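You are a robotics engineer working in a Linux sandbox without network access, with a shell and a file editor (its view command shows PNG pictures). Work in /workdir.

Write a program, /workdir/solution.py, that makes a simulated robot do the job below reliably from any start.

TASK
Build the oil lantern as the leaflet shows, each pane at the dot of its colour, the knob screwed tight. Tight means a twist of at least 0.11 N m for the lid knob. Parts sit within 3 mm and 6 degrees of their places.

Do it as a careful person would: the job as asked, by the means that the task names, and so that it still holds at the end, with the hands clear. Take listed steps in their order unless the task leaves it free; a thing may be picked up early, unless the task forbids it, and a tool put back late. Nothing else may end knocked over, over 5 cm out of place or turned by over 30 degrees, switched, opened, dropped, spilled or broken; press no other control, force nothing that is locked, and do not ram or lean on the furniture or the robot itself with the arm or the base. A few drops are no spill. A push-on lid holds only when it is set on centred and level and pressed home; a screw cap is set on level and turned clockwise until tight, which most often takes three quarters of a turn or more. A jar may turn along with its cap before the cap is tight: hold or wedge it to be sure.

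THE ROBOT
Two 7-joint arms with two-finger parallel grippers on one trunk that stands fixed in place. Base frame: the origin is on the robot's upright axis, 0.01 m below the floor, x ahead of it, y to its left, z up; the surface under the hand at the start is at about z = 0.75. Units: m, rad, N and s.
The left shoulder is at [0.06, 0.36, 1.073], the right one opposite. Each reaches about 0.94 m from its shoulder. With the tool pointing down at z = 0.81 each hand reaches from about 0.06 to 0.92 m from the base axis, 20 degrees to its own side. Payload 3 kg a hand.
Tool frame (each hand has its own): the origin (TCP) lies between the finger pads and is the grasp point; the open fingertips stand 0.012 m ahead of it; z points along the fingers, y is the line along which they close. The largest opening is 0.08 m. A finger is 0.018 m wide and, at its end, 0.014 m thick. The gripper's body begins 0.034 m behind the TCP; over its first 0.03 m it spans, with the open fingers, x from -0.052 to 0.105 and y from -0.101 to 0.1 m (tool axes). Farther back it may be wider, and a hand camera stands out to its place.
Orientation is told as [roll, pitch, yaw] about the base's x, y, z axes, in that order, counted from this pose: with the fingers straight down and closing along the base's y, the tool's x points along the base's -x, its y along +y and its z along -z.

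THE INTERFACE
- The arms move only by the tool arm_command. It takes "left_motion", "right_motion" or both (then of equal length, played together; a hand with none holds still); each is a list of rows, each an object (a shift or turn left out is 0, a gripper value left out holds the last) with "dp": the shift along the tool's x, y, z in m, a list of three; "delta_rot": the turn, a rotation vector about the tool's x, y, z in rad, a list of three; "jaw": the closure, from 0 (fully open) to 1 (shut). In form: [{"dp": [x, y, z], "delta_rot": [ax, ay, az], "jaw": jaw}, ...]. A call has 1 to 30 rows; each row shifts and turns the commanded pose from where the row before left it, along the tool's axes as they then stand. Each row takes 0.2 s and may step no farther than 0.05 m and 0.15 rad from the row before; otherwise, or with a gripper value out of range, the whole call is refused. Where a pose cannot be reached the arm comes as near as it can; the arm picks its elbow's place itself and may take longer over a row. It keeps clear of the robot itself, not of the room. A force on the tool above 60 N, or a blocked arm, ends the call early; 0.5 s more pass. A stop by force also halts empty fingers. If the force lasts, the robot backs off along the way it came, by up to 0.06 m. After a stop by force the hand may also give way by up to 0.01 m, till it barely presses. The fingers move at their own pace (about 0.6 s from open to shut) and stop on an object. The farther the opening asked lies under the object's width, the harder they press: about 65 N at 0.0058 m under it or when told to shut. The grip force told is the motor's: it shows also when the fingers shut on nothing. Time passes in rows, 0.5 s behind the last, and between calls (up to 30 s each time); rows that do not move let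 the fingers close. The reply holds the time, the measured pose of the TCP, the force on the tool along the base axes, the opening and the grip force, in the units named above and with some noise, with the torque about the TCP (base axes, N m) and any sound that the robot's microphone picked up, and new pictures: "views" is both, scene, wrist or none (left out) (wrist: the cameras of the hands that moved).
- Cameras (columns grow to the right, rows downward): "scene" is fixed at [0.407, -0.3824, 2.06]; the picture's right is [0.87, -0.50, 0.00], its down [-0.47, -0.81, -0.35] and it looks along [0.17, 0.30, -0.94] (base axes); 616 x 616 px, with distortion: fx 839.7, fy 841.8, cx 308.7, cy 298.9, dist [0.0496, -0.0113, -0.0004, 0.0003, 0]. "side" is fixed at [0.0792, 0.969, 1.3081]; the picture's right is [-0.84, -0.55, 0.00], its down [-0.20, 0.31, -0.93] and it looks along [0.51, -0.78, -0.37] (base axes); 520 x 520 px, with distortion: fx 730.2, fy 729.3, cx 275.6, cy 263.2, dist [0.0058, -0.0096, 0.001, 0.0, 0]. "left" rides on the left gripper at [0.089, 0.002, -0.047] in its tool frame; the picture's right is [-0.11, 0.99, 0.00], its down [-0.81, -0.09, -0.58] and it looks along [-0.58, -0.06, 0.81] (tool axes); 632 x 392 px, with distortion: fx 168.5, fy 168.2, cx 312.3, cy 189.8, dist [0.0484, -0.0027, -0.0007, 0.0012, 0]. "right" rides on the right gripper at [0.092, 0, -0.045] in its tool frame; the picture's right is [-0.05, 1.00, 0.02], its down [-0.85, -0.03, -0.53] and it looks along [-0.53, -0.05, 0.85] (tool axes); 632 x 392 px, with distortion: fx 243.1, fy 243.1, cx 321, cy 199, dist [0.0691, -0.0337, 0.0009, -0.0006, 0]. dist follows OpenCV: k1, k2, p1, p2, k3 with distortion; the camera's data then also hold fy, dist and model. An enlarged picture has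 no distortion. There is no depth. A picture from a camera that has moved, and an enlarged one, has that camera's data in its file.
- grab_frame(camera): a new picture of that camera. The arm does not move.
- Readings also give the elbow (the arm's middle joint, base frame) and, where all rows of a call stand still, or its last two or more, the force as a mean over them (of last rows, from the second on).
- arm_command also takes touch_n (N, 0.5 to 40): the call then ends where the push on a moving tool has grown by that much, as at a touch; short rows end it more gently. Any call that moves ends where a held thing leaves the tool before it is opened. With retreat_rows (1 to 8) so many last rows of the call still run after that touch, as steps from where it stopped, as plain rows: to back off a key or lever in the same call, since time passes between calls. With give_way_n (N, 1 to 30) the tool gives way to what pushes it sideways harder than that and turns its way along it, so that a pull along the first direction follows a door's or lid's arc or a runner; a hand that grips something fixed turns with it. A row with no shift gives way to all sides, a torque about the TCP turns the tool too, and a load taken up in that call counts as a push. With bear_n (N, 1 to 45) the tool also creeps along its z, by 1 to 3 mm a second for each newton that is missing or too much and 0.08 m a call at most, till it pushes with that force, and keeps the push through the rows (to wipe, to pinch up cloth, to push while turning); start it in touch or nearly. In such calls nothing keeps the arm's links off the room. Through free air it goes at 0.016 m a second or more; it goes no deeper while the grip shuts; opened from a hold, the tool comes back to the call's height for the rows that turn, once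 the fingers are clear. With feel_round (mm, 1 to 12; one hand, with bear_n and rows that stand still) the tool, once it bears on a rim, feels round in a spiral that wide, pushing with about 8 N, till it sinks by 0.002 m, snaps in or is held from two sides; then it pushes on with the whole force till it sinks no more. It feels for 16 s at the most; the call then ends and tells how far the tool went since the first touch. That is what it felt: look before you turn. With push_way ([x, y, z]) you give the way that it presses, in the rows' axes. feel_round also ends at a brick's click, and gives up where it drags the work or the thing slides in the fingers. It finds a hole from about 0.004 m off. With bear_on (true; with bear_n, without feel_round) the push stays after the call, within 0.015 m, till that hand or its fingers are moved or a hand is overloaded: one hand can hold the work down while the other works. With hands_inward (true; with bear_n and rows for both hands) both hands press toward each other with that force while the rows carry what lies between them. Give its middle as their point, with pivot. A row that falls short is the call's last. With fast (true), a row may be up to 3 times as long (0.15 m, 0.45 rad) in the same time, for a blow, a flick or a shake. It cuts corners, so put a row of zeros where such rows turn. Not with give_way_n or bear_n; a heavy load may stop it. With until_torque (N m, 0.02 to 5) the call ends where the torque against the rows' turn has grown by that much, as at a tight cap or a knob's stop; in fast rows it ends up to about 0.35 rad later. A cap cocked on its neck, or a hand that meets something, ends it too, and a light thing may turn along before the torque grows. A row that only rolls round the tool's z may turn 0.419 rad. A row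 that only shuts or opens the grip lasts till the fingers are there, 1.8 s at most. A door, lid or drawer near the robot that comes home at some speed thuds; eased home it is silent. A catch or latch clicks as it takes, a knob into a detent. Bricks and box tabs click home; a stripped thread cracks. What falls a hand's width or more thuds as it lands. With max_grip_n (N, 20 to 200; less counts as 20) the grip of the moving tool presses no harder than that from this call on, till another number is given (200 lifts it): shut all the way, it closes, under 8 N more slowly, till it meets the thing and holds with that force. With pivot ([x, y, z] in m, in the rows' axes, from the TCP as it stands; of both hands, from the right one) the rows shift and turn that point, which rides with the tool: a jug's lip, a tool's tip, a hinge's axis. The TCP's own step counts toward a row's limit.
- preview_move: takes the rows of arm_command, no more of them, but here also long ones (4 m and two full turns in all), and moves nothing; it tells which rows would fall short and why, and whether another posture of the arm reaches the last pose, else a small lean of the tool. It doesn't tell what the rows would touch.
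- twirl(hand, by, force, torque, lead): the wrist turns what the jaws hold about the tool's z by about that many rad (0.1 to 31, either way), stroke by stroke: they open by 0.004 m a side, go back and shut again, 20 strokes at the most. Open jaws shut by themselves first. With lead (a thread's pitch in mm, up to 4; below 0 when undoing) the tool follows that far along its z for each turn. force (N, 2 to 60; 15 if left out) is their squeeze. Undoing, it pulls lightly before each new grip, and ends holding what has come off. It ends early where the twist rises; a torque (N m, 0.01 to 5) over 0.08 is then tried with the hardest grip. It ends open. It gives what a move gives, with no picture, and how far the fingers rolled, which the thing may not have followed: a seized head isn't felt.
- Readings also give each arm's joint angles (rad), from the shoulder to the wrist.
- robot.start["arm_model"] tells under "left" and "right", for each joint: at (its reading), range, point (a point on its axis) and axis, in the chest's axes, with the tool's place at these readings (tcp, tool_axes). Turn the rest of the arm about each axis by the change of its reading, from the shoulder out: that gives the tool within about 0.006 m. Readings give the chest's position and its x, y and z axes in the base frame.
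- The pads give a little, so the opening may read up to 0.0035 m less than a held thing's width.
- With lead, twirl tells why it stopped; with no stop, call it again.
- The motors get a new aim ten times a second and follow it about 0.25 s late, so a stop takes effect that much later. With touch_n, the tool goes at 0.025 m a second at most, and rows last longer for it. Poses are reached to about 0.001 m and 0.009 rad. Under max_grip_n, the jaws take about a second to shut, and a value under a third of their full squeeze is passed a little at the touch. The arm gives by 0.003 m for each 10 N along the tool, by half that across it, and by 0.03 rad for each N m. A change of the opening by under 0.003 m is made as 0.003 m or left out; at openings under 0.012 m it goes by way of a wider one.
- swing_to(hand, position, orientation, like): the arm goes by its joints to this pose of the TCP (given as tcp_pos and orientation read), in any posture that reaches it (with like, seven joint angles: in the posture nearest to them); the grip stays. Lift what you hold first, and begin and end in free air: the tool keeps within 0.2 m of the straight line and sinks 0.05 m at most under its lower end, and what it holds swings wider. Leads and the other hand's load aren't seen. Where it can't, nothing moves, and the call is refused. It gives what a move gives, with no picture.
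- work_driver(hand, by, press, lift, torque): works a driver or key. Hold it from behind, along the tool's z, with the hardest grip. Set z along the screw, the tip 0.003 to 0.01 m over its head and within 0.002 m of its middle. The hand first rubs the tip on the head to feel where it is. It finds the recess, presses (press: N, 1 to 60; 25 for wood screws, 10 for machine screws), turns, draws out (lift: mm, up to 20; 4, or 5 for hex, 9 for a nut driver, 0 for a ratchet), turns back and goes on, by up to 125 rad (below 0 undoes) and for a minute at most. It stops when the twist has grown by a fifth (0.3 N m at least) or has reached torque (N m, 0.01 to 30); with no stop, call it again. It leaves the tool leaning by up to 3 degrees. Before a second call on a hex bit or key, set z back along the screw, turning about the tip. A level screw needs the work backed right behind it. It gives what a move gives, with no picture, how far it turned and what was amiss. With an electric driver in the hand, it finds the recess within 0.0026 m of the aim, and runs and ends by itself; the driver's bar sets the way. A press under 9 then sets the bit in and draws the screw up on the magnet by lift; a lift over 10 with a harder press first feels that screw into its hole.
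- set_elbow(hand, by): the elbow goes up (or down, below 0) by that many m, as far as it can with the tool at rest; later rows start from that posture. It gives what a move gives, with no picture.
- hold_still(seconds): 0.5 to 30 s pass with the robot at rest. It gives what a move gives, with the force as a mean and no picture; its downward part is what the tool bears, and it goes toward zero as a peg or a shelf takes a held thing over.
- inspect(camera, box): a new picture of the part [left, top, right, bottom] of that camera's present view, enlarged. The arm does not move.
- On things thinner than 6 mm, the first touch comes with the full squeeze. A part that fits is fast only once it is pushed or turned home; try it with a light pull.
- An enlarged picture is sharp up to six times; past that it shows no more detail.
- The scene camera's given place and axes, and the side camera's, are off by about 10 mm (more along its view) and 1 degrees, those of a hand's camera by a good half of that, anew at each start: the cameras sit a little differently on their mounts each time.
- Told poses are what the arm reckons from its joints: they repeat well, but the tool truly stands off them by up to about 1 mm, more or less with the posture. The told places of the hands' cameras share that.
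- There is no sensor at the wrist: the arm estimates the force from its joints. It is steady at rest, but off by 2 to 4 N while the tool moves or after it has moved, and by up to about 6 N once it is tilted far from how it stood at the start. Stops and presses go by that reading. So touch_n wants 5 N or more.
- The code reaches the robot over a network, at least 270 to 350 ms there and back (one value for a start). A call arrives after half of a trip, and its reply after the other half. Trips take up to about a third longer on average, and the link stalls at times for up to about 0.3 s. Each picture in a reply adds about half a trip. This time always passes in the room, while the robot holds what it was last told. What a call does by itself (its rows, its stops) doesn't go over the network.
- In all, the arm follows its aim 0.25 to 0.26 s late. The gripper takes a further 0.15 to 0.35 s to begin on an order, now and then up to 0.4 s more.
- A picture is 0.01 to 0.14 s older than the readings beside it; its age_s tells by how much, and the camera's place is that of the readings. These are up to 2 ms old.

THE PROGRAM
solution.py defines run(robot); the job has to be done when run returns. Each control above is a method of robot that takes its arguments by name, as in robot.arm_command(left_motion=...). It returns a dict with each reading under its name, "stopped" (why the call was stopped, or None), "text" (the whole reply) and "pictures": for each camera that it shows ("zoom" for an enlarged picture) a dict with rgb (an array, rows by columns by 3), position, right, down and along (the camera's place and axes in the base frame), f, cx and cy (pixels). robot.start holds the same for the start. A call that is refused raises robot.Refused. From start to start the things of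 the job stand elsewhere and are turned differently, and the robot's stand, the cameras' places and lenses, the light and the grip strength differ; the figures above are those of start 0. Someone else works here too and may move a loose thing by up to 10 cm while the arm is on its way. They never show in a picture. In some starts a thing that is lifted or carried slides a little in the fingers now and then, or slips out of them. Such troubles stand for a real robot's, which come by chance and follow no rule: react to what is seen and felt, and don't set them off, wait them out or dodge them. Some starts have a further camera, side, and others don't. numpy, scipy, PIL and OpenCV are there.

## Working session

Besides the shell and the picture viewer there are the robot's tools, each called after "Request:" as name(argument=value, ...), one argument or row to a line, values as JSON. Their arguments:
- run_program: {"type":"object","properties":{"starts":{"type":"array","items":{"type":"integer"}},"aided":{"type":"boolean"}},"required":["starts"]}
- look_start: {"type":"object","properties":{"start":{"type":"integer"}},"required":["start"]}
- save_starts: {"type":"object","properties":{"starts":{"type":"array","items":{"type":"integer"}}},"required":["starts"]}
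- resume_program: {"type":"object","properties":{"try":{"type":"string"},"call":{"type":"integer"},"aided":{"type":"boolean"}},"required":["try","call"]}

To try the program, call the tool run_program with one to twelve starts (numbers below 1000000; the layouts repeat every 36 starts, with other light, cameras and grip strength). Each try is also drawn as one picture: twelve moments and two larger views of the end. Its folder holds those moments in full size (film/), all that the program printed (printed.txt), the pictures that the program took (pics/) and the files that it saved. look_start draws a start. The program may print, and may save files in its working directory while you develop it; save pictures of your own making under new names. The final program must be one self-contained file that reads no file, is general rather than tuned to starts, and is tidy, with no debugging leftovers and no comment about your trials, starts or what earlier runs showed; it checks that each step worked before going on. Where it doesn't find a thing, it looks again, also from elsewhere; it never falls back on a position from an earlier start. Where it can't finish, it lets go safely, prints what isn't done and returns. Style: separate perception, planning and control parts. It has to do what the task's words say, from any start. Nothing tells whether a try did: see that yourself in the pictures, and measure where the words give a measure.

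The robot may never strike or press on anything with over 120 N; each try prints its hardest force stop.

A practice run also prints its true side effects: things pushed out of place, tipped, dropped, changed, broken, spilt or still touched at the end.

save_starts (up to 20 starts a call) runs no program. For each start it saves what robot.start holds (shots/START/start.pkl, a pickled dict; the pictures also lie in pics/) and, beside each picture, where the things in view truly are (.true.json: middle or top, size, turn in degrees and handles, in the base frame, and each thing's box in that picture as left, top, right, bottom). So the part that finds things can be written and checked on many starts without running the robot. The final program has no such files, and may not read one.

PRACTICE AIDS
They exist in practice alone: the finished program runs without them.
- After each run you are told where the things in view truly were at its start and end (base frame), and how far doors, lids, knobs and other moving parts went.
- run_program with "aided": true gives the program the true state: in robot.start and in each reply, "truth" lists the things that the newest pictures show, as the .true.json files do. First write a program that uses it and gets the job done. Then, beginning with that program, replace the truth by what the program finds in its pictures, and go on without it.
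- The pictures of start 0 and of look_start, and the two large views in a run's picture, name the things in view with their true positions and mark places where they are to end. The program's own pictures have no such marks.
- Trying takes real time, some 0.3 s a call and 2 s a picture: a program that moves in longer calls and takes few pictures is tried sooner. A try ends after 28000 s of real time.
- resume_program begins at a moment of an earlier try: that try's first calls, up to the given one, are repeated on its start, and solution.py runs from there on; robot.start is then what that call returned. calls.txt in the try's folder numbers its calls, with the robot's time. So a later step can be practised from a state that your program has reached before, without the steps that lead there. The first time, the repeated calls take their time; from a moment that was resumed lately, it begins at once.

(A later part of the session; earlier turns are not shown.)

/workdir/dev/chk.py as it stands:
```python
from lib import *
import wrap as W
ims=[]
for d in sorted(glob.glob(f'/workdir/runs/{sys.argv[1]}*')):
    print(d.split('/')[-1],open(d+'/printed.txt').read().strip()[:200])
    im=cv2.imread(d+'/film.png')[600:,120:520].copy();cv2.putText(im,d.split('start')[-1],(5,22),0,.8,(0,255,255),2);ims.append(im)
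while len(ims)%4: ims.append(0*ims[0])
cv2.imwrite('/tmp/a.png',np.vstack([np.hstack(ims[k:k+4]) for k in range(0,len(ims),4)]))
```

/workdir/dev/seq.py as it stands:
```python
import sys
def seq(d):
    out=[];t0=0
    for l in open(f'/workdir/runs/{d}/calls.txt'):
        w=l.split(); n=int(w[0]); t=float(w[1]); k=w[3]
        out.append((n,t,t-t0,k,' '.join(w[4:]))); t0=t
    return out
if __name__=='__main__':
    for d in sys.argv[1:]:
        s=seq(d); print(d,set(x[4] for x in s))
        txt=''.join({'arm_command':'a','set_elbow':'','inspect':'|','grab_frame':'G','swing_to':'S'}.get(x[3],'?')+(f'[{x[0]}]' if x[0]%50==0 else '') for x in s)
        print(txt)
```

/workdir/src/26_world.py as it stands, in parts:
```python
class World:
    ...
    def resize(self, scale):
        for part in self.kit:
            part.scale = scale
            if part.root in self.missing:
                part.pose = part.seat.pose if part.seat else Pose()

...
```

Request:
run_program(
  starts=[1092,1129,1166,1203,1240,1277,1314,1351,1388,1425,1462,1499],
)

```text
start 1092: the program ran to its end; ended at 1435 s after 784 calls; force stops 0; side effects: none; picture: runs/064_start1092/film.png
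truly, at the start (base frame, m): grooved post middle [0.785, -0.265, 0.797], turned 75.0 degrees; grooved post middle [0.789, -0.212, 0.797], turned -67.0 degrees; grooved post middle [0.734, -0.262, 0.797], turned 38.0 degrees; grooved post middle [0.738, -0.209, 0.797], turned -78.0 degrees; grooved post middle [0.683, -0.258, 0.797], turned -122.0 degrees; grooved post middle [0.687, -0.205, 0.797], turned 167.0 degrees; red pane middle [0.607, 0.087, 0.78], turned 117.0 degrees; orange pane middle [0.574, 0.07, 0.78], turned -63.0 degrees; yellow pane middle [0.64, 0.104, 0.78], turned -63.0 degrees; green pane middle [0.672, 0.121, 0.78], turned 117.0 degrees; blue pane middle [0.509, 0.036, 0.78], turned -63.0 degrees; purple pane middle [0.542, 0.053, 0.78], turned -63.0 degrees; drip dish middle [0.521, 0.167, 0.74], turned 99.0 degrees; candle cup middle [0.866, 0.304, 0.744], turned -21.0 degrees; votive candle middle [0.812, -0.407, 0.75], turned 26.0 degrees; lantern crown middle [0.523, -0.268, 0.737], turned -178.0 degrees
truly, at the end (base frame, m): grooved post middle [0.735, -0.103, 0.793], turned 179.0 degrees; grooved post middle [0.674, 0.008, 0.793], turned 119.0 degrees; grooved post middle [0.672, -0.102, 0.793], turned -2.0 degrees; grooved post middle [0.641, -0.046, 0.793], turned 179.0 degrees; grooved post middle [0.768, -0.049, 0.793], turned -121.0 degrees; grooved post middle [0.737, 0.007, 0.793], turned -61.0 degrees; red pane middle [0.658, -0.019, 0.792], turned 59.0 degrees; orange pane middle [0.656, -0.074, 0.792], turned -61.0 degrees; yellow pane middle [0.704, -0.102, 0.792], turned -1.0 degrees; green pane middle [0.752, -0.076, 0.792], turned 59.0 degrees; blue pane middle [0.753, -0.021, 0.792], turned -61.0 degrees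; purple pane middle [0.706, 0.008, 0.792], turned -1.0 degrees; drip dish middle [0.704, -0.047, 0.752], turned 113.0 degrees; candle cup middle [0.704, -0.047, 0.76], turned 37.0 degrees; votive candle middle [0.705, -0.047, 0.77], turned -139.0 degrees; lantern crown middle [0.705, -0.047, 0.843], turned -121.0 degrees
The lantern is built; the knob took a twist of 0.21 N m.

start 1129: the program ran to its end; ended at 1445 s after 830 calls; force stops 0; side effects: none; picture: runs/064_start1129/film.png
truly, at the start (base frame, m): grooved post middle [0.553, -0.156, 0.812], turned 94.0 degrees; grooved post middle [0.555, -0.207, 0.812], turned 36.0 degrees; grooved post middle [0.602, -0.154, 0.812], turned 57.0 degrees; grooved post middle [0.604, -0.205, 0.812], turned 28.0 degrees; grooved post middle [0.651, -0.153, 0.812], turned -13.0 degrees; grooved post middle [0.653, -0.204, 0.812], turned 21.0 degrees; red pane middle [0.587, 0.191, 0.795], turned 80.0 degrees; orange pane middle [0.552, 0.197, 0.795], turned 80.0 degrees; yellow pane middle [0.691, 0.172, 0.795], turned 80.0 degrees; green pane middle [0.656, 0.178, 0.795], turned -100.0 degrees; blue pane middle [0.621, 0.184, 0.795], turned 80.0 degrees; purple pane middle [0.726, 0.165, 0.795], turned -100.0 degrees; drip dish middle [0.797, -0.367, 0.757], turned 96.0 degrees; candle cup middle [0.722, 0.286, 0.761], turned -32.0 degrees; votive candle middle [0.569, 0.307, 0.766], turned 124.0 degrees; lantern crown middle [0.454, -0.331, 0.754], turned -162.0 degrees
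truly, at the end (base frame, m): grooved post middle [0.694, -0.03, 0.808], turned -9.0 degrees; grooved post middle [0.673, 0.028, 0.808], turned 50.0 degrees; grooved post middle [0.655, -0.077, 0.808], turned 50.0 degrees; grooved post middle [0.613, 0.038, 0.808], turned -9.0 degrees; grooved post middle [0.596, -0.066, 0.808], turned -10.0 degrees; grooved post middle [0.574, -0.009, 0.808], turned -70.0 degrees; red pane middle [0.594, 0.015, 0.807], turned 50.0 degrees; orange pane middle [0.585, -0.037, 0.807], turned 110.0 degrees; yellow pane middle [0.626, -0.071, 0.807], turned 170.0 degrees; green pane middle [0.675, -0.053, 0.807], turned -130.0 degrees; blue pane middle [0.684, -0.002, 0.807], turned 109.0 degrees; purple pane middle [0.644, 0.033, 0.807], turned -10.0 degrees; drip dish middle [0.635, -0.02, 0.769], turned -49.0 degrees; candle cup middle [0.634, -0.019, 0.776], turned -42.0 degrees; votive candle middle [0.634, -0.018, 0.786], turned 115.0 degrees; lantern crown middle [0.635, -0.019, 0.856], turned -130.0 degrees
The lantern is built; the knob took a twist of 0.21 N m.

start 1166: the program ran to its end; ended at 1614 s after 865 calls; force stops 0; side effects: none; picture: runs/064_start1166/film.png
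truly, at the start (base frame, m): grooved post middle [0.619, 0.062, 0.8], turned 105.0 degrees; grooved post middle [0.603, 0.015, 0.8], turned 91.0 degrees; grooved post middle [0.663, 0.047, 0.8], turned -106.0 degrees; grooved post middle [0.648, 0.001, 0.8], turned -131.0 degrees; grooved post middle [0.708, 0.032, 0.8], turned 73.0 degrees; grooved post middle [0.692, -0.014, 0.8], turned 44.0 degrees; red pane middle [0.583, -0.318, 0.784], turned -92.0 degrees; orange pane middle [0.616, -0.319, 0.784], turned 88.0 degrees; yellow pane middle [0.549, -0.316, 0.784], turned 88.0 degrees; green pane middle [0.65, -0.32, 0.784], turned -92.0 degrees; blue pane middle [0.684, -0.322, 0.784], turned 88.0 degrees; purple pane middle [0.717, -0.323, 0.784], turned 88.0 degrees; drip dish middle [0.822, -0.095, 0.748], turned 142.0 degrees; candle cup middle [0.501, -0.158, 0.751], turned 109.0 degrees; votive candle middle [0.858, 0.113, 0.757], turned -70.0 degrees; lantern crown middle [0.548, -0.476, 0.745], turned -68.0 degrees
truly, at the end (base frame, m): grooved post middle [0.778, -0.182, 0.796], turned 119.0 degrees; grooved post middle [0.75, -0.131, 0.796], turned 180.0 degrees; grooved post middle [0.69, -0.231, 0.796], turned -121.0 degrees; grooved post middle [0.749, -0.232, 0.796], turned 179.0 degrees; grooved post middle [0.692, -0.131, 0.796], turned 120.0 degrees; grooved post middle [0.662, -0.181, 0.796], turned 60.0 degrees; red pane middle [0.677, -0.156, 0.795], turned -120.0 degrees; orange pane middle [0.677, -0.206, 0.795], turned 119.0 degrees; yellow pane middle [0.72, -0.232, 0.795], turned -1.0 degrees; green pane middle [0.764, -0.207, 0.795], turned -120.0 degrees; blue pane middle [0.765, -0.157, 0.795], turned 119.0 degrees; purple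 pane middle [0.721, -0.131, 0.795], turned 180.0 degrees; drip dish middle [0.72, -0.182, 0.759], turned 127.0 degrees; candle cup middle [0.72, -0.182, 0.766], turned 108.0 degrees; votive candle middle [0.72, -0.181, 0.775], turned -115.0 degrees; lantern crown middle [0.72, -0.181, 0.842], turned -61.0 degrees
The lantern is built; the knob took a twist of 0.21 N m.

start 1203: the program ran to its end; ended at 1402 s after 784 calls; force stops 0; side effects: none; picture: runs/064_start1203/film.png
truly, at the start (base frame, m): grooved post middle [0.655, 0.312, 0.802], turned -9.0 degrees; grooved post middle [0.666, 0.264, 0.802], turned 174.0 degrees; grooved post middle [0.701, 0.323, 0.802], turned 20.0 degrees; grooved post middle [0.712, 0.275, 0.802], turned -179.0 degrees; grooved post middle [0.747, 0.334, 0.802], turned -130.0 degrees; grooved post middle [0.758, 0.285, 0.802], turned -152.0 degrees; red pane middle [0.775, -0.104, 0.786], turned 79.0 degrees; orange pane middle [0.708, -0.09, 0.786], turned 79.0 degrees; yellow pane middle [0.742, -0.097, 0.786], turned -101.0 degrees; green pane middle [0.842, -0.118, 0.786], turned 79.0 degrees; blue pane middle [0.675, -0.083, 0.786], turned -101.0 degrees; purple pane middle [0.809, -0.111, 0.786], turned 79.0 degrees; drip dish middle [0.626, 0.378, 0.749], turned 70.0 degrees; candle cup middle [0.799, 0.194, 0.752], turned 11.0 degrees; votive candle middle [0.497, 0.161, 0.758], turned -9.0 degrees; lantern crown middle [0.679, -0.299, 0.746], turned -27.0 degrees
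truly, at the end (base frame, m): grooved post middle [0.766, 0.108, 0.798], turned -118.0 degrees; grooved post middle [0.738, 0.056, 0.798], turned 62.0 degrees; grooved post middle [0.676, 0.157, 0.798], turned 2.0 degrees; grooved post middle [0.648, 0.105, 0.798], turned -58.0 degrees; grooved post middle [0.735, 0.158, 0.798], turned -59.0 degrees; grooved post middle [0.679, 0.055, 0.798], turned -118.0 degrees; red pane middle [0.663, 0.079, 0.797], turned 122.0 degrees; orange pane middle [0.708, 0.055, 0.797], turned 1.0 degrees; yellow pane middle [0.752, 0.082, 0.797], turned -118.0 degrees; green pane middle [0.751, 0.133, 0.797], turned 122.0 degrees; blue pane middle [0.705, 0.158, 0.797], turned 2.0 degrees; purple pane middle [0.662, 0.13, 0.797], turned 62.0 degrees; drip dish middle [0.707, 0.107, 0.76], turned 43.0 degrees; candle cup middle [0.706, 0.107, 0.768], turned -48.0 degrees; votive candle middle [0.707, 0.107, 0.777], turned -22.0 degrees; lantern crown middle [0.707, 0.106, 0.844], turned 61.0 degrees
The lantern is built; the knob took a twist of 0.17 N m.

start 1240: the program ran to its end; ended at 1439 s after 781 calls; force stops 0; side effects: none; picture: runs/064_start1240/film.png
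truly, at the start (base frame, m): grooved post middle [0.7, 0.113, 0.808], turned -33.0 degrees; grooved post middle [0.688, 0.064, 0.808], turned -82.0 degrees; grooved post middle [0.746, 0.101, 0.808], turned 53.0 degrees; grooved post middle [0.735, 0.053, 0.808], turned 73.0 degrees; grooved post middle [0.793, 0.09, 0.808], turned 171.0 degrees; grooved post middle [0.781, 0.042, 0.808], turned -76.0 degrees; red pane middle [0.647, -0.25, 0.792], turned 68.0 degrees; orange pane middle [0.583, -0.225, 0.792], turned -112.0 degrees; yellow pane middle [0.679, -0.263, 0.792], turned 68.0 degrees; green pane middle [0.551, -0.212, 0.792], turned -112.0 degrees; blue pane middle [0.615, -0.238, 0.792], turned -112.0 degrees; purple pane middle [0.71, -0.276, 0.792], turned -112.0 degrees; drip dish middle [0.809, -0.193, 0.755], turned 165.0 degrees; candle cup middle [0.49, 0.096, 0.759], turned -85.0 degrees; votive candle middle [0.88, 0.169, 0.764], turned 19.0 degrees; lantern crown middle [0.608, -0.392, 0.752], turned -86.0 degrees
truly, at the end (base frame, m): grooved post middle [0.693, -0.041, 0.804], turned -68.0 degrees; grooved post middle [0.714, -0.096, 0.804], turned -8.0 degrees; grooved post middle [0.634, -0.032, 0.804], turned 112.0 degrees; grooved post middle [0.677, -0.143, 0.804], turned 171.0 degrees; grooved post middle [0.597, -0.078, 0.804], turned 172.0 degrees; grooved post middle [0.619, -0.133, 0.804], turned -128.0 degrees; red pane middle [0.608, -0.105, 0.804], turned 110.0 degrees; orange pane middle [0.648, -0.138, 0.804], turned 171.0 degrees; yellow pane middle [0.696, -0.119, 0.804], turned 51.0 degrees; green pane middle [0.704, -0.069, 0.804], turned -70.0 degrees; blue pane middle [0.664, -0.037, 0.804], turned 171.0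 degrees; purple pane middle [0.616, -0.055, 0.804], turned -129.0 degrees; drip dish middle [0.655, -0.087, 0.766], turned -158.0 degrees; candle cup middle [0.656, -0.086, 0.774], turned -78.0 degrees; votive candle middle [0.655, -0.087, 0.783], turned -49.0 degrees; lantern crown middle [0.656, -0.087, 0.851], turned -69.0 degrees
The lantern is built; the knob took a twist of 0.29 N m.

start 1277: the program ran to its end; ended at 1394 s after 774 calls; force stops 0; side effects: none; picture: runs/064_start1277/film.png
truly, at the start (base frame, m): grooved post middle [0.668, 0.302, 0.802], turned -129.0 degrees; grooved post middle [0.668, 0.253, 0.802], turned 130.0 degrees; grooved post middle [0.714, 0.302, 0.802], turned 139.0 degrees; grooved post middle [0.714, 0.254, 0.802], turned 159.0 degrees; grooved post middle [0.76, 0.303, 0.802], turned -83.0 degrees; grooved post middle [0.761, 0.255, 0.802], turned -161.0 degrees; red pane middle [0.754, -0.123, 0.786], turned -65.0 degrees; orange pane middle [0.724, -0.137, 0.786], turned 115.0 degrees; yellow pane middle [0.784, -0.109, 0.786], turned 115.0 degrees; green pane middle [0.694, -0.151, 0.786], turned 115.0 degrees; blue pane middle [0.633, -0.179, 0.786], turned -65.0 degrees; purple pane middle [0.663, -0.165, 0.786], turned 115.0 degrees; drip dish middle [0.736, -0.246, 0.75], turned 145.0 degrees; candle cup middle [0.586, 0.142, 0.754], turned -162.0 degrees; votive candle middle [0.486, 0.287, 0.759], turned 73.0 degrees; lantern crown middle [0.554, -0.25, 0.748], turned -83.0 degrees
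truly, at the end (base frame, m): grooved post middle [0.748, 0.069, 0.798], turned -130.0 degrees; grooved post middle [0.729, 0.123, 0.798], turned 50.0 degrees; grooved post middle [0.71, 0.025, 0.798], turned 50.0 degrees; grooved post middle [0.672, 0.133, 0.798], turned 110.0 degrees; grooved post middle [0.654, 0.036, 0.798], turned -130.0 degrees; grooved post middle [0.635, 0.09, 0.798], turned -70.0 degrees; red pane middle [0.644, 0.063, 0.797], turned -71.0 degrees; orange pane middle [0.682, 0.03, 0.797], turned -10.0 degrees; yellow pane middle [0.729, 0.047, 0.797], turned 50.0 degrees; green pane middle [0.738, 0.096, 0.797], turned 109.0 degrees; blue pane middle [0.7, 0.129, 0.797], turned -10.0 degrees; purple pane middle [0.653, 0.112, 0.797], turned 49.0 degrees; drip dish middle [0.692, 0.079, 0.761], turned 135.0 degrees; candle cup middle [0.691, 0.078, 0.769], turned 173.0 degrees; votive candle middle [0.691, 0.079, 0.777], turned 63.0 degrees; lantern crown middle [0.691, 0.079, 0.843], turned -11.0 degrees
The lantern is built; the knob took a twist of 0.40 N m.

start 1314: the program ran to its end; ended at 1511 s after 814 calls; force stops 0; side effects: none; picture: runs/064_start1314/film.png
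truly, at the start (base frame, m): grooved post middle [0.607, 0.132, 0.79], turned -5.0 degrees; grooved post middle [0.636, 0.093, 0.79], turned -109.0 degrees; grooved post middle [0.645, 0.16, 0.79], turned -21.0 degrees; grooved post middle [0.674, 0.121, 0.79], turned 175.0 degrees; grooved post middle [0.682, 0.187, 0.79], turned 120.0 degrees; grooved post middle [0.711, 0.148, 0.79], turned 22.0 degrees; red pane middle [0.754, -0.197, 0.774], turned 87.0 degrees; orange pane middle [0.687, -0.193, 0.774], turned -93.0 degrees; yellow pane middle [0.721, -0.195, 0.774], turned 87.0 degrees; green pane middle [0.654, -0.191, 0.774], turned 87.0 degrees; blue pane middle [0.821, -0.2, 0.774], turned 87.0 degrees; purple pane middle [0.788, -0.198, 0.774], turned -93.0 degrees; drip dish middle [0.778, -0.401, 0.738], turned -43.0 degrees; candle cup middle [0.85, 0.063, 0.741], turned -117.0 degrees; votive candle middle [0.516, 0.091, 0.747], turned -29.0 degrees; lantern crown middle [0.491, -0.363, 0.735], turned -89.0 degrees
truly, at the end (base frame, m): grooved post middle [0.715, -0.077, 0.786], turned 87.0 degrees; grooved post middle [0.719, -0.019, 0.786], turned -93.0 degrees; grooved post middle [0.663, -0.102, 0.786], turned 26.0 degrees; grooved post middle [0.615, -0.07, 0.786], turned -153.0 degrees; grooved post middle [0.67, 0.013, 0.786], turned -153.0 degrees; grooved post middle [0.619, -0.013, 0.786], turned 147.0 degrees; red pane middle [0.617, -0.041, 0.785], turned 86.0 degrees; orange pane middle [0.639, -0.086, 0.785], turned -34.0 degrees; yellow pane middle [0.689, -0.089, 0.785], turned 26.0 degrees; green pane middle [0.717, -0.048, 0.785], turned 86.0 degrees; blue pane middle [0.695, -0.003, 0.785], turned 146.0 degrees; purple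 pane middle [0.645, 0.001, 0.785], turned -153.0 degrees; drip dish middle [0.667, -0.045, 0.749], turned 59.0 degrees; candle cup middle [0.667, -0.045, 0.756], turned 134.0 degrees; votive candle middle [0.666, -0.045, 0.765], turned -137.0 degrees; lantern crown middle [0.667, -0.044, 0.831], turned -34.0 degrees
The lantern is built; the knob took a twist of 0.23 N m.

start 1351: the program ran to its end; ended at 1596 s after 816 calls; force stops 0; side effects: none; picture: runs/064_start1351/film.png
truly, at the start (base frame, m): grooved post middle [0.662, 0.279, 0.811], turned -116.0 degrees; grooved post middle [0.653, 0.227, 0.811], turned -23.0 degrees; grooved post middle [0.712, 0.271, 0.811], turned -112.0 degrees; grooved post middle [0.703, 0.218, 0.811], turned 162.0 degrees; grooved post middle [0.762, 0.263, 0.811], turned 119.0 degrees; grooved post middle [0.753, 0.211, 0.811], turned 178.0 degrees; red pane middle [0.745, -0.171, 0.794], turned 84.0 degrees; orange pane middle [0.818, -0.179, 0.794], turned -96.0 degrees; yellow pane middle [0.709, -0.167, 0.794], turned 84.0 degrees; green pane middle [0.636, -0.159, 0.794], turned 84.0 degrees; blue pane middle [0.782, -0.175, 0.794], turned -96.0 degrees; purple pane middle [0.673, -0.163, 0.794], turned 84.0 degrees; drip dish middle [0.546, 0.188, 0.755], turned -57.0 degrees; candle cup middle [0.841, 0.255, 0.759], turned 93.0 degrees; votive candle middle [0.804, -0.274, 0.764], turned 119.0 degrees; lantern crown middle [0.65, -0.316, 0.752], turned -94.0 degrees
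truly, at the end (base frame, m): grooved post middle [0.798, -0.017, 0.807], turned -120.0 degrees; grooved post middle [0.767, 0.037, 0.807], turned -60.0 degrees; grooved post middle [0.767, -0.071, 0.807], turned -61.0 degrees; grooved post middle [0.704, 0.038, 0.807], turned 120.0 degrees; grooved post middle [0.704, -0.071, 0.807], turned 120.0 degrees; grooved post middle [0.673, -0.017, 0.807], turned 180.0 degrees; red pane middle [0.688, -0.044, 0.806], turned 120.0 degrees; orange pane middle [0.736, -0.072, 0.806], turned 180.0 degrees; yellow pane middle [0.783, -0.044, 0.806], turned 60.0 degrees; green pane middle [0.783, 0.01, 0.806], turned 120.0 degrees; blue pane middle [0.736, 0.038, 0.806], turned 180.0 degrees; purple pane middle [0.689, 0.011, 0.806], turned 60.0 degrees; drip dish middle [0.735, -0.016, 0.767], turned -117.0 degrees; candle cup middle [0.735, -0.017, 0.775], turned 167.0 degrees; votive candle middle [0.734, -0.016, 0.785], turned -15.0 degrees; lantern crown middle [0.735, -0.017, 0.857], turned -60.0 degrees
The lantern is built; the knob took a twist of 0.19 N m.

start 1388: the program ran to its end; ended at 1791 s after 960 calls; force stops 0; side effects: none; picture: runs/064_start1388/film.png
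truly, at the start (base frame, m): grooved post middle [0.631, 0.215, 0.811], turned 75.0 degrees; grooved post middle [0.651, 0.169, 0.811], turned -87.0 degrees; grooved post middle [0.675, 0.234, 0.811], turned 36.0 degrees; grooved post middle [0.695, 0.188, 0.811], turned 48.0 degrees; grooved post middle [0.72, 0.253, 0.811], turned -150.0 degrees; grooved post middle [0.739, 0.207, 0.811], turned -55.0 degrees; red pane middle [0.767, -0.193, 0.795], turned -87.0 degrees; orange pane middle [0.871, -0.187, 0.795], turned -87.0 degrees; yellow pane middle [0.802, -0.191, 0.795], turned 93.0 degrees; green pane middle [0.732, -0.195, 0.795], turned 93.0 degrees; blue pane middle [0.697, -0.197, 0.795], turned -87.0 degrees; purple pane middle [0.836, -0.189, 0.795], turned -87.0 degrees; drip dish middle [0.556, -0.209, 0.757], turned -78.0 degrees; candle cup middle [0.713, 0.379, 0.761], turned 140.0 degrees; votive candle middle [0.518, 0.292, 0.766], turned 60.0 degrees; lantern crown middle [0.495, -0.095, 0.755], turned 105.0 degrees
truly, at the end (base frame, m): grooved post middle [0.799, 0.058, 0.807], turned 60.0 degrees; grooved post middle [0.799, -0.045, 0.807], turned -60.0 degrees; grooved post middle [0.739, -0.045, 0.807], turned 120.0 degrees; grooved post middle [0.739, 0.059, 0.807], turned 0.0 degrees; grooved post middle [0.829, 0.006, 0.807], turned -120.0 degrees; grooved post middle [0.709, 0.007, 0.807], turned 60.0 degrees; red pane middle [0.723, 0.033, 0.806], turned -120.0 degrees; orange pane middle [0.724, -0.019, 0.806], turned -60.0 degrees; yellow pane middle [0.768, -0.045, 0.806], turned 0.0 degrees; green pane middle [0.814, -0.02, 0.806], turned -121.0 degrees; blue pane middle [0.814, 0.033, 0.806], turned -60.0 degrees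; purple pane middle [0.769, 0.059, 0.806], turned 180.0 degrees; drip dish middle [0.768, 0.007, 0.769], turned -93.0 degrees; candle cup middle [0.769, 0.007, 0.776], turned 143.0 degrees; votive candle middle [0.769, 0.008, 0.786], turned 58.0 degrees; lantern crown middle [0.769, 0.006, 0.854], turned 179.0 degrees
The lantern is built; the knob took a twist of 0.22 N m.

start 1425: the program ran to its end; ended at 1387 s after 777 calls; force stops 0; side effects: none; picture: runs/064_start1425/film.png
truly, at the start (base frame, m): grooved post middle [0.578, 0.271, 0.81], turned 72.0 degrees; grooved post middle [0.594, 0.224, 0.81], turned -120.0 degrees; grooved post middle [0.623, 0.286, 0.81], turned -47.0 degrees; grooved post middle [0.639, 0.239, 0.81], turned 14.0 degrees; grooved post middle [0.668, 0.302, 0.81], turned -120.0 degrees; grooved post middle [0.684, 0.254, 0.81], turned 159.0 degrees; red pane middle [0.515, -0.107, 0.794], turned 72.0 degrees; orange pane middle [0.613, -0.14, 0.794], turned -108.0 degrees; yellow pane middle [0.58, -0.129, 0.794], turned -108.0 degrees; green pane middle [0.483, -0.096, 0.794], turned -108.0 degrees; blue pane middle [0.645, -0.151, 0.794], turned 72.0 degrees; purple pane middle [0.548, -0.118, 0.794], turned -108.0 degrees; drip dish middle [0.881, -0.229, 0.757], turned -179.0 degrees; candle cup middle [0.401, 0.26, 0.76], turned -82.0 degrees; votive candle middle [0.454, 0.124, 0.766], turned 87.0 degrees; lantern crown middle [0.55, -0.251, 0.754], turned 86.0 degrees
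truly, at the end (base frame, m): grooved post middle [0.745, 0.013, 0.806], turned 16.0 degrees; grooved post middle [0.731, -0.045, 0.806], turned -164.0 degrees; grooved post middle [0.673, -0.061, 0.806], turned 15.0 degrees; grooved post middle [0.631, -0.02, 0.806], turned 76.0 degrees; grooved post middle [0.703, 0.054, 0.806], turned -44.0 degrees; grooved post middle [0.646, 0.038, 0.806], turned 136.0 degrees; red pane middle [0.653, -0.04, 0.805], turned 136.0 degrees; orange pane middle [0.702, -0.052, 0.805], turned -164.0 degrees; yellow pane middle [0.738, -0.016, 0.805], turned -104.0 degrees; green pane middle [0.724, 0.033, 0.805], turned -44.0 degrees; blue pane middle [0.675, 0.046, 0.805], turned 16.0 degrees; purple pane middle [0.638, 0.01, 0.805], turned -104.0 degrees; drip dish middle [0.688, -0.003, 0.768], turned -118.0 degrees; candle cup middle [0.689, -0.002, 0.776], turned -51.0 degrees; votive candle middle [0.688, -0.002, 0.785], turned 88.0 degrees; lantern crown middle [0.689, -0.003, 0.852], turned -164.0 degrees
The lantern is built; the knob took a twist of 0.20 N m.

start 1462: the program ran to its end; ended at 1508 s after 793 calls; force stops 0; side effects: none; picture: runs/064_start1462/film.png
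truly, at the start (base frame, m): grooved post middle [0.668, 0.11, 0.806], turned 89.0 degrees; grooved post middle [0.667, 0.056, 0.806], turned -87.0 degrees; grooved post middle [0.72, 0.109, 0.806], turned 140.0 degrees; grooved post middle [0.719, 0.055, 0.806], turned 150.0 degrees; grooved post middle [0.771, 0.107, 0.806], turned -126.0 degrees; grooved post middle [0.77, 0.054, 0.806], turned -112.0 degrees; red pane middle [0.716, -0.267, 0.788], turned 71.0 degrees; orange pane middle [0.646, -0.242, 0.788], turned 71.0 degrees; yellow pane middle [0.681, -0.254, 0.788], turned 72.0 degrees; green pane middle [0.786, -0.291, 0.788], turned -109.0 degrees; blue pane middle [0.751, -0.279, 0.788], turned -109.0 degrees; purple pane middle [0.611, -0.23, 0.788], turned 71.0 degrees; drip dish middle [0.607, -0.015, 0.748], turned 79.0 degrees; candle cup middle [0.904, 0.123, 0.752], turned -97.0 degrees; votive candle middle [0.518, -0.09, 0.758], turned -136.0 degrees; lantern crown middle [0.534, -0.409, 0.745], turned 10.0 degrees
truly, at the end (base frame, m): grooved post middle [0.804, -0.061, 0.802], turned 148.0 degrees; grooved post middle [0.802, -0.125, 0.802], turned -32.0 degrees; grooved post middle [0.746, -0.155, 0.802], turned 148.0 degrees; grooved post middle [0.75, -0.027, 0.802], turned -152.0 degrees; grooved post middle [0.694, -0.058, 0.802], turned -92.0 degrees; grooved post middle [0.692, -0.121, 0.802], turned -152.0 degrees; red pane middle [0.693, -0.09, 0.8], turned 88.0 degrees; orange pane middle [0.719, -0.138, 0.8], turned 148.0 degrees; yellow pane middle [0.774, -0.141, 0.8], turned 28.0 degrees; green pane middle [0.803, -0.093, 0.8], turned -92.0 degrees; blue pane middle [0.777, -0.044, 0.8], turned -32.0 degrees;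 purple pane middle [0.722, -0.042, 0.8], turned 28.0 degrees; drip dish middle [0.748, -0.092, 0.76], turned 151.0 degrees; candle cup middle [0.748, -0.092, 0.769], turned -98.0 degrees; votive candle middle [0.747, -0.093, 0.778], turned -93.0 degrees; lantern crown middle [0.749, -0.091, 0.851], turned 148.0 degrees
The lantern is built; the knob took a twist of 0.17 N m.

start 1499: the program ran to its end; ended at 1477 s after 798 calls; force stops 0; side effects: none; picture: runs/064_start1499/film.png
truly, at the start (base frame, m): grooved post middle [0.568, 0.137, 0.794], turned -71.0 degrees; grooved post middle [0.568, 0.084, 0.794], turned -167.0 degrees; grooved post middle [0.618, 0.136, 0.794], turned 17.0 degrees; grooved post middle [0.618, 0.085, 0.794], turned 156.0 degrees; grooved post middle [0.668, 0.137, 0.794], turned 38.0 degrees; grooved post middle [0.668, 0.084, 0.794], turned 52.0 degrees; red pane middle [0.712, -0.189, 0.777], turned 101.0 degrees; orange pane middle [0.783, -0.175, 0.777], turned 101.0 degrees; yellow pane middle [0.748, -0.182, 0.777], turned -79.0 degrees; green pane middle [0.819, -0.169, 0.777], turned -79.0 degrees; blue pane middle [0.854, -0.162, 0.777], turned 101.0 degrees; purple pane middle [0.677, -0.195, 0.777], turned 101.0 degrees; drip dish middle [0.742, 0.31, 0.738], turned -64.0 degrees; candle cup middle [0.837, 0.055, 0.742], turned -98.0 degrees; votive candle middle [0.494, 0.057, 0.748], turned 38.0 degrees; lantern crown middle [0.547, -0.357, 0.736], turned 124.0 degrees
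truly, at the end (base frame, m): grooved post middle [0.777, -0.066, 0.79], turned -140.0 degrees; grooved post middle [0.766, -0.004, 0.79], turned 160.0 degrees; grooved post middle [0.67, -0.084, 0.79], turned -20.0 degrees; grooved post middle [0.708, 0.017, 0.79], turned -140.0 degrees; grooved post middle [0.66, -0.023, 0.79], turned 40.0 degrees; grooved post middle [0.729, -0.106, 0.79], turned 40.0 degrees; red pane middle [0.665, -0.054, 0.789], turned 100.0 degrees; orange pane middle [0.699, -0.095, 0.789], turned -20.0 degrees; yellow pane middle [0.752, -0.085, 0.789], turned -140.0 degrees; green pane middle [0.771, -0.035, 0.789], turned -80.0 degrees; blue pane middle [0.737, 0.006, 0.789], turned 160.0 degrees; purple pane middle [0.684, -0.002, 0.789], turned 40.0 degrees; drip dish middle [0.718, -0.044, 0.75], turned -129.0 degrees; candle cup middle [0.719, -0.043, 0.758], turned -178.0 degrees; votive candle middle [0.718, -0.044, 0.768], turned -47.0 degrees; lantern crown middle [0.719, -0.045, 0.839], turned -141.0 degrees
The lantern is built; the knob took a twist of 0.31 N m.
```

```bash
cd /workdir/dev; python chk.py 064 >/dev/null; cp /tmp/a.png /tmp/end.png; cat > fin.py <<'F'
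import glob,re,cv2,numpy as np,sys
from seq import seq
ims=[];tops=[]
for d in sorted(glob.glob('/workdir/runs/064*')):
    n=d.split('/')[-1];s=[x for x in seq(n) if x[3]!='set_elbow']
    txt=''.join({'arm_command':'a','inspect':'|','grab_frame':'G','swing_to':'a'}[x[3]] for x in s)
    ev=[(s[m.start()][0],s[m.end()-1][0]) for m in re.finditer(r'(?<!\|)(\|a{1,3}){2,}\|',txt) if s[m.start()][0]>70]
    print(n,ev,'frames',[x[0] for x in s if x[3]=='grab_frame'])
    C=[x[0] for x in s if x[3] in('inspect','grab_frame')]
    F=sorted(glob.glob(d+'/pics/*.png'),key=lambda f:int(f.split('/')[-1].split('_')[0]));F=dict(zip(C,F[len(F)-len(C):]))
    im=cv2.imread(F[C[-3]]);im=cv2.resize(im,(500,310),interpolation=cv2.INTER_AREA);cv2.putText(im,n[9:],(5,22),0,.8,(0,255,255),2);tops.append(im)
    k=[m.start() for m in re.finditer(r'(?<!\|)\|\|\|(?!\|)a\|\|\|',txt) if m.start()>400][0]
    j=[m.start() for m in re.finditer(r'(?<!\|)\|a\|(?!\|)a{3,}\|\|a\|\|(?!\|)',txt[:k])][-1]
    i=[m.start() for m in re.finditer(r'(?<!\|)\|\|(?!\|)',txt[:j])][-1]
    im=cv2.imread(F[s[i][0]]);im=cv2.resize(im,(500,310),interpolation=cv2.INTER_AREA);cv2.putText(im,n[9:],(5,22),0,.8,(0,255,255),2);ims.append(im)
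for name,I in(('panes',ims),('tops',tops)): cv2.imwrite(f'/tmp/{name}.png',np.vstack([np.hstack(I[k:k+3]) for k in range(0,12,3)]))
F
python fin.py
```

```text
064_start1092 [] frames [6, 61, 81, 83, 86]
064_start1129 [] frames [7, 60, 82, 84, 87]
064_start1166 [(267, 282), (597, 616)] frames [6, 61, 76, 78, 83]
064_start1203 [] frames [5, 64, 87, 89, 92]
064_start1240 [] frames [6, 61, 75, 77, 80]
064_start1277 [] frames [6, 67, 83, 85, 90]
064_start1314 [(129, 134), (561, 579)] frames [6, 65, 92, 94, 97]
064_start1351 [(281, 295)] frames [7, 67, 88, 90, 93]
064_start1388 [(122, 127), (493, 499)] frames [6, 62, 81, 83, 86]
064_start1425 [] frames [6, 65, 89, 91, 94]
064_start1462 [(110, 129)] frames [6, 62, 91, 93, 96]
064_start1499 [] frames [5, 62, 81, 83, 88]
```

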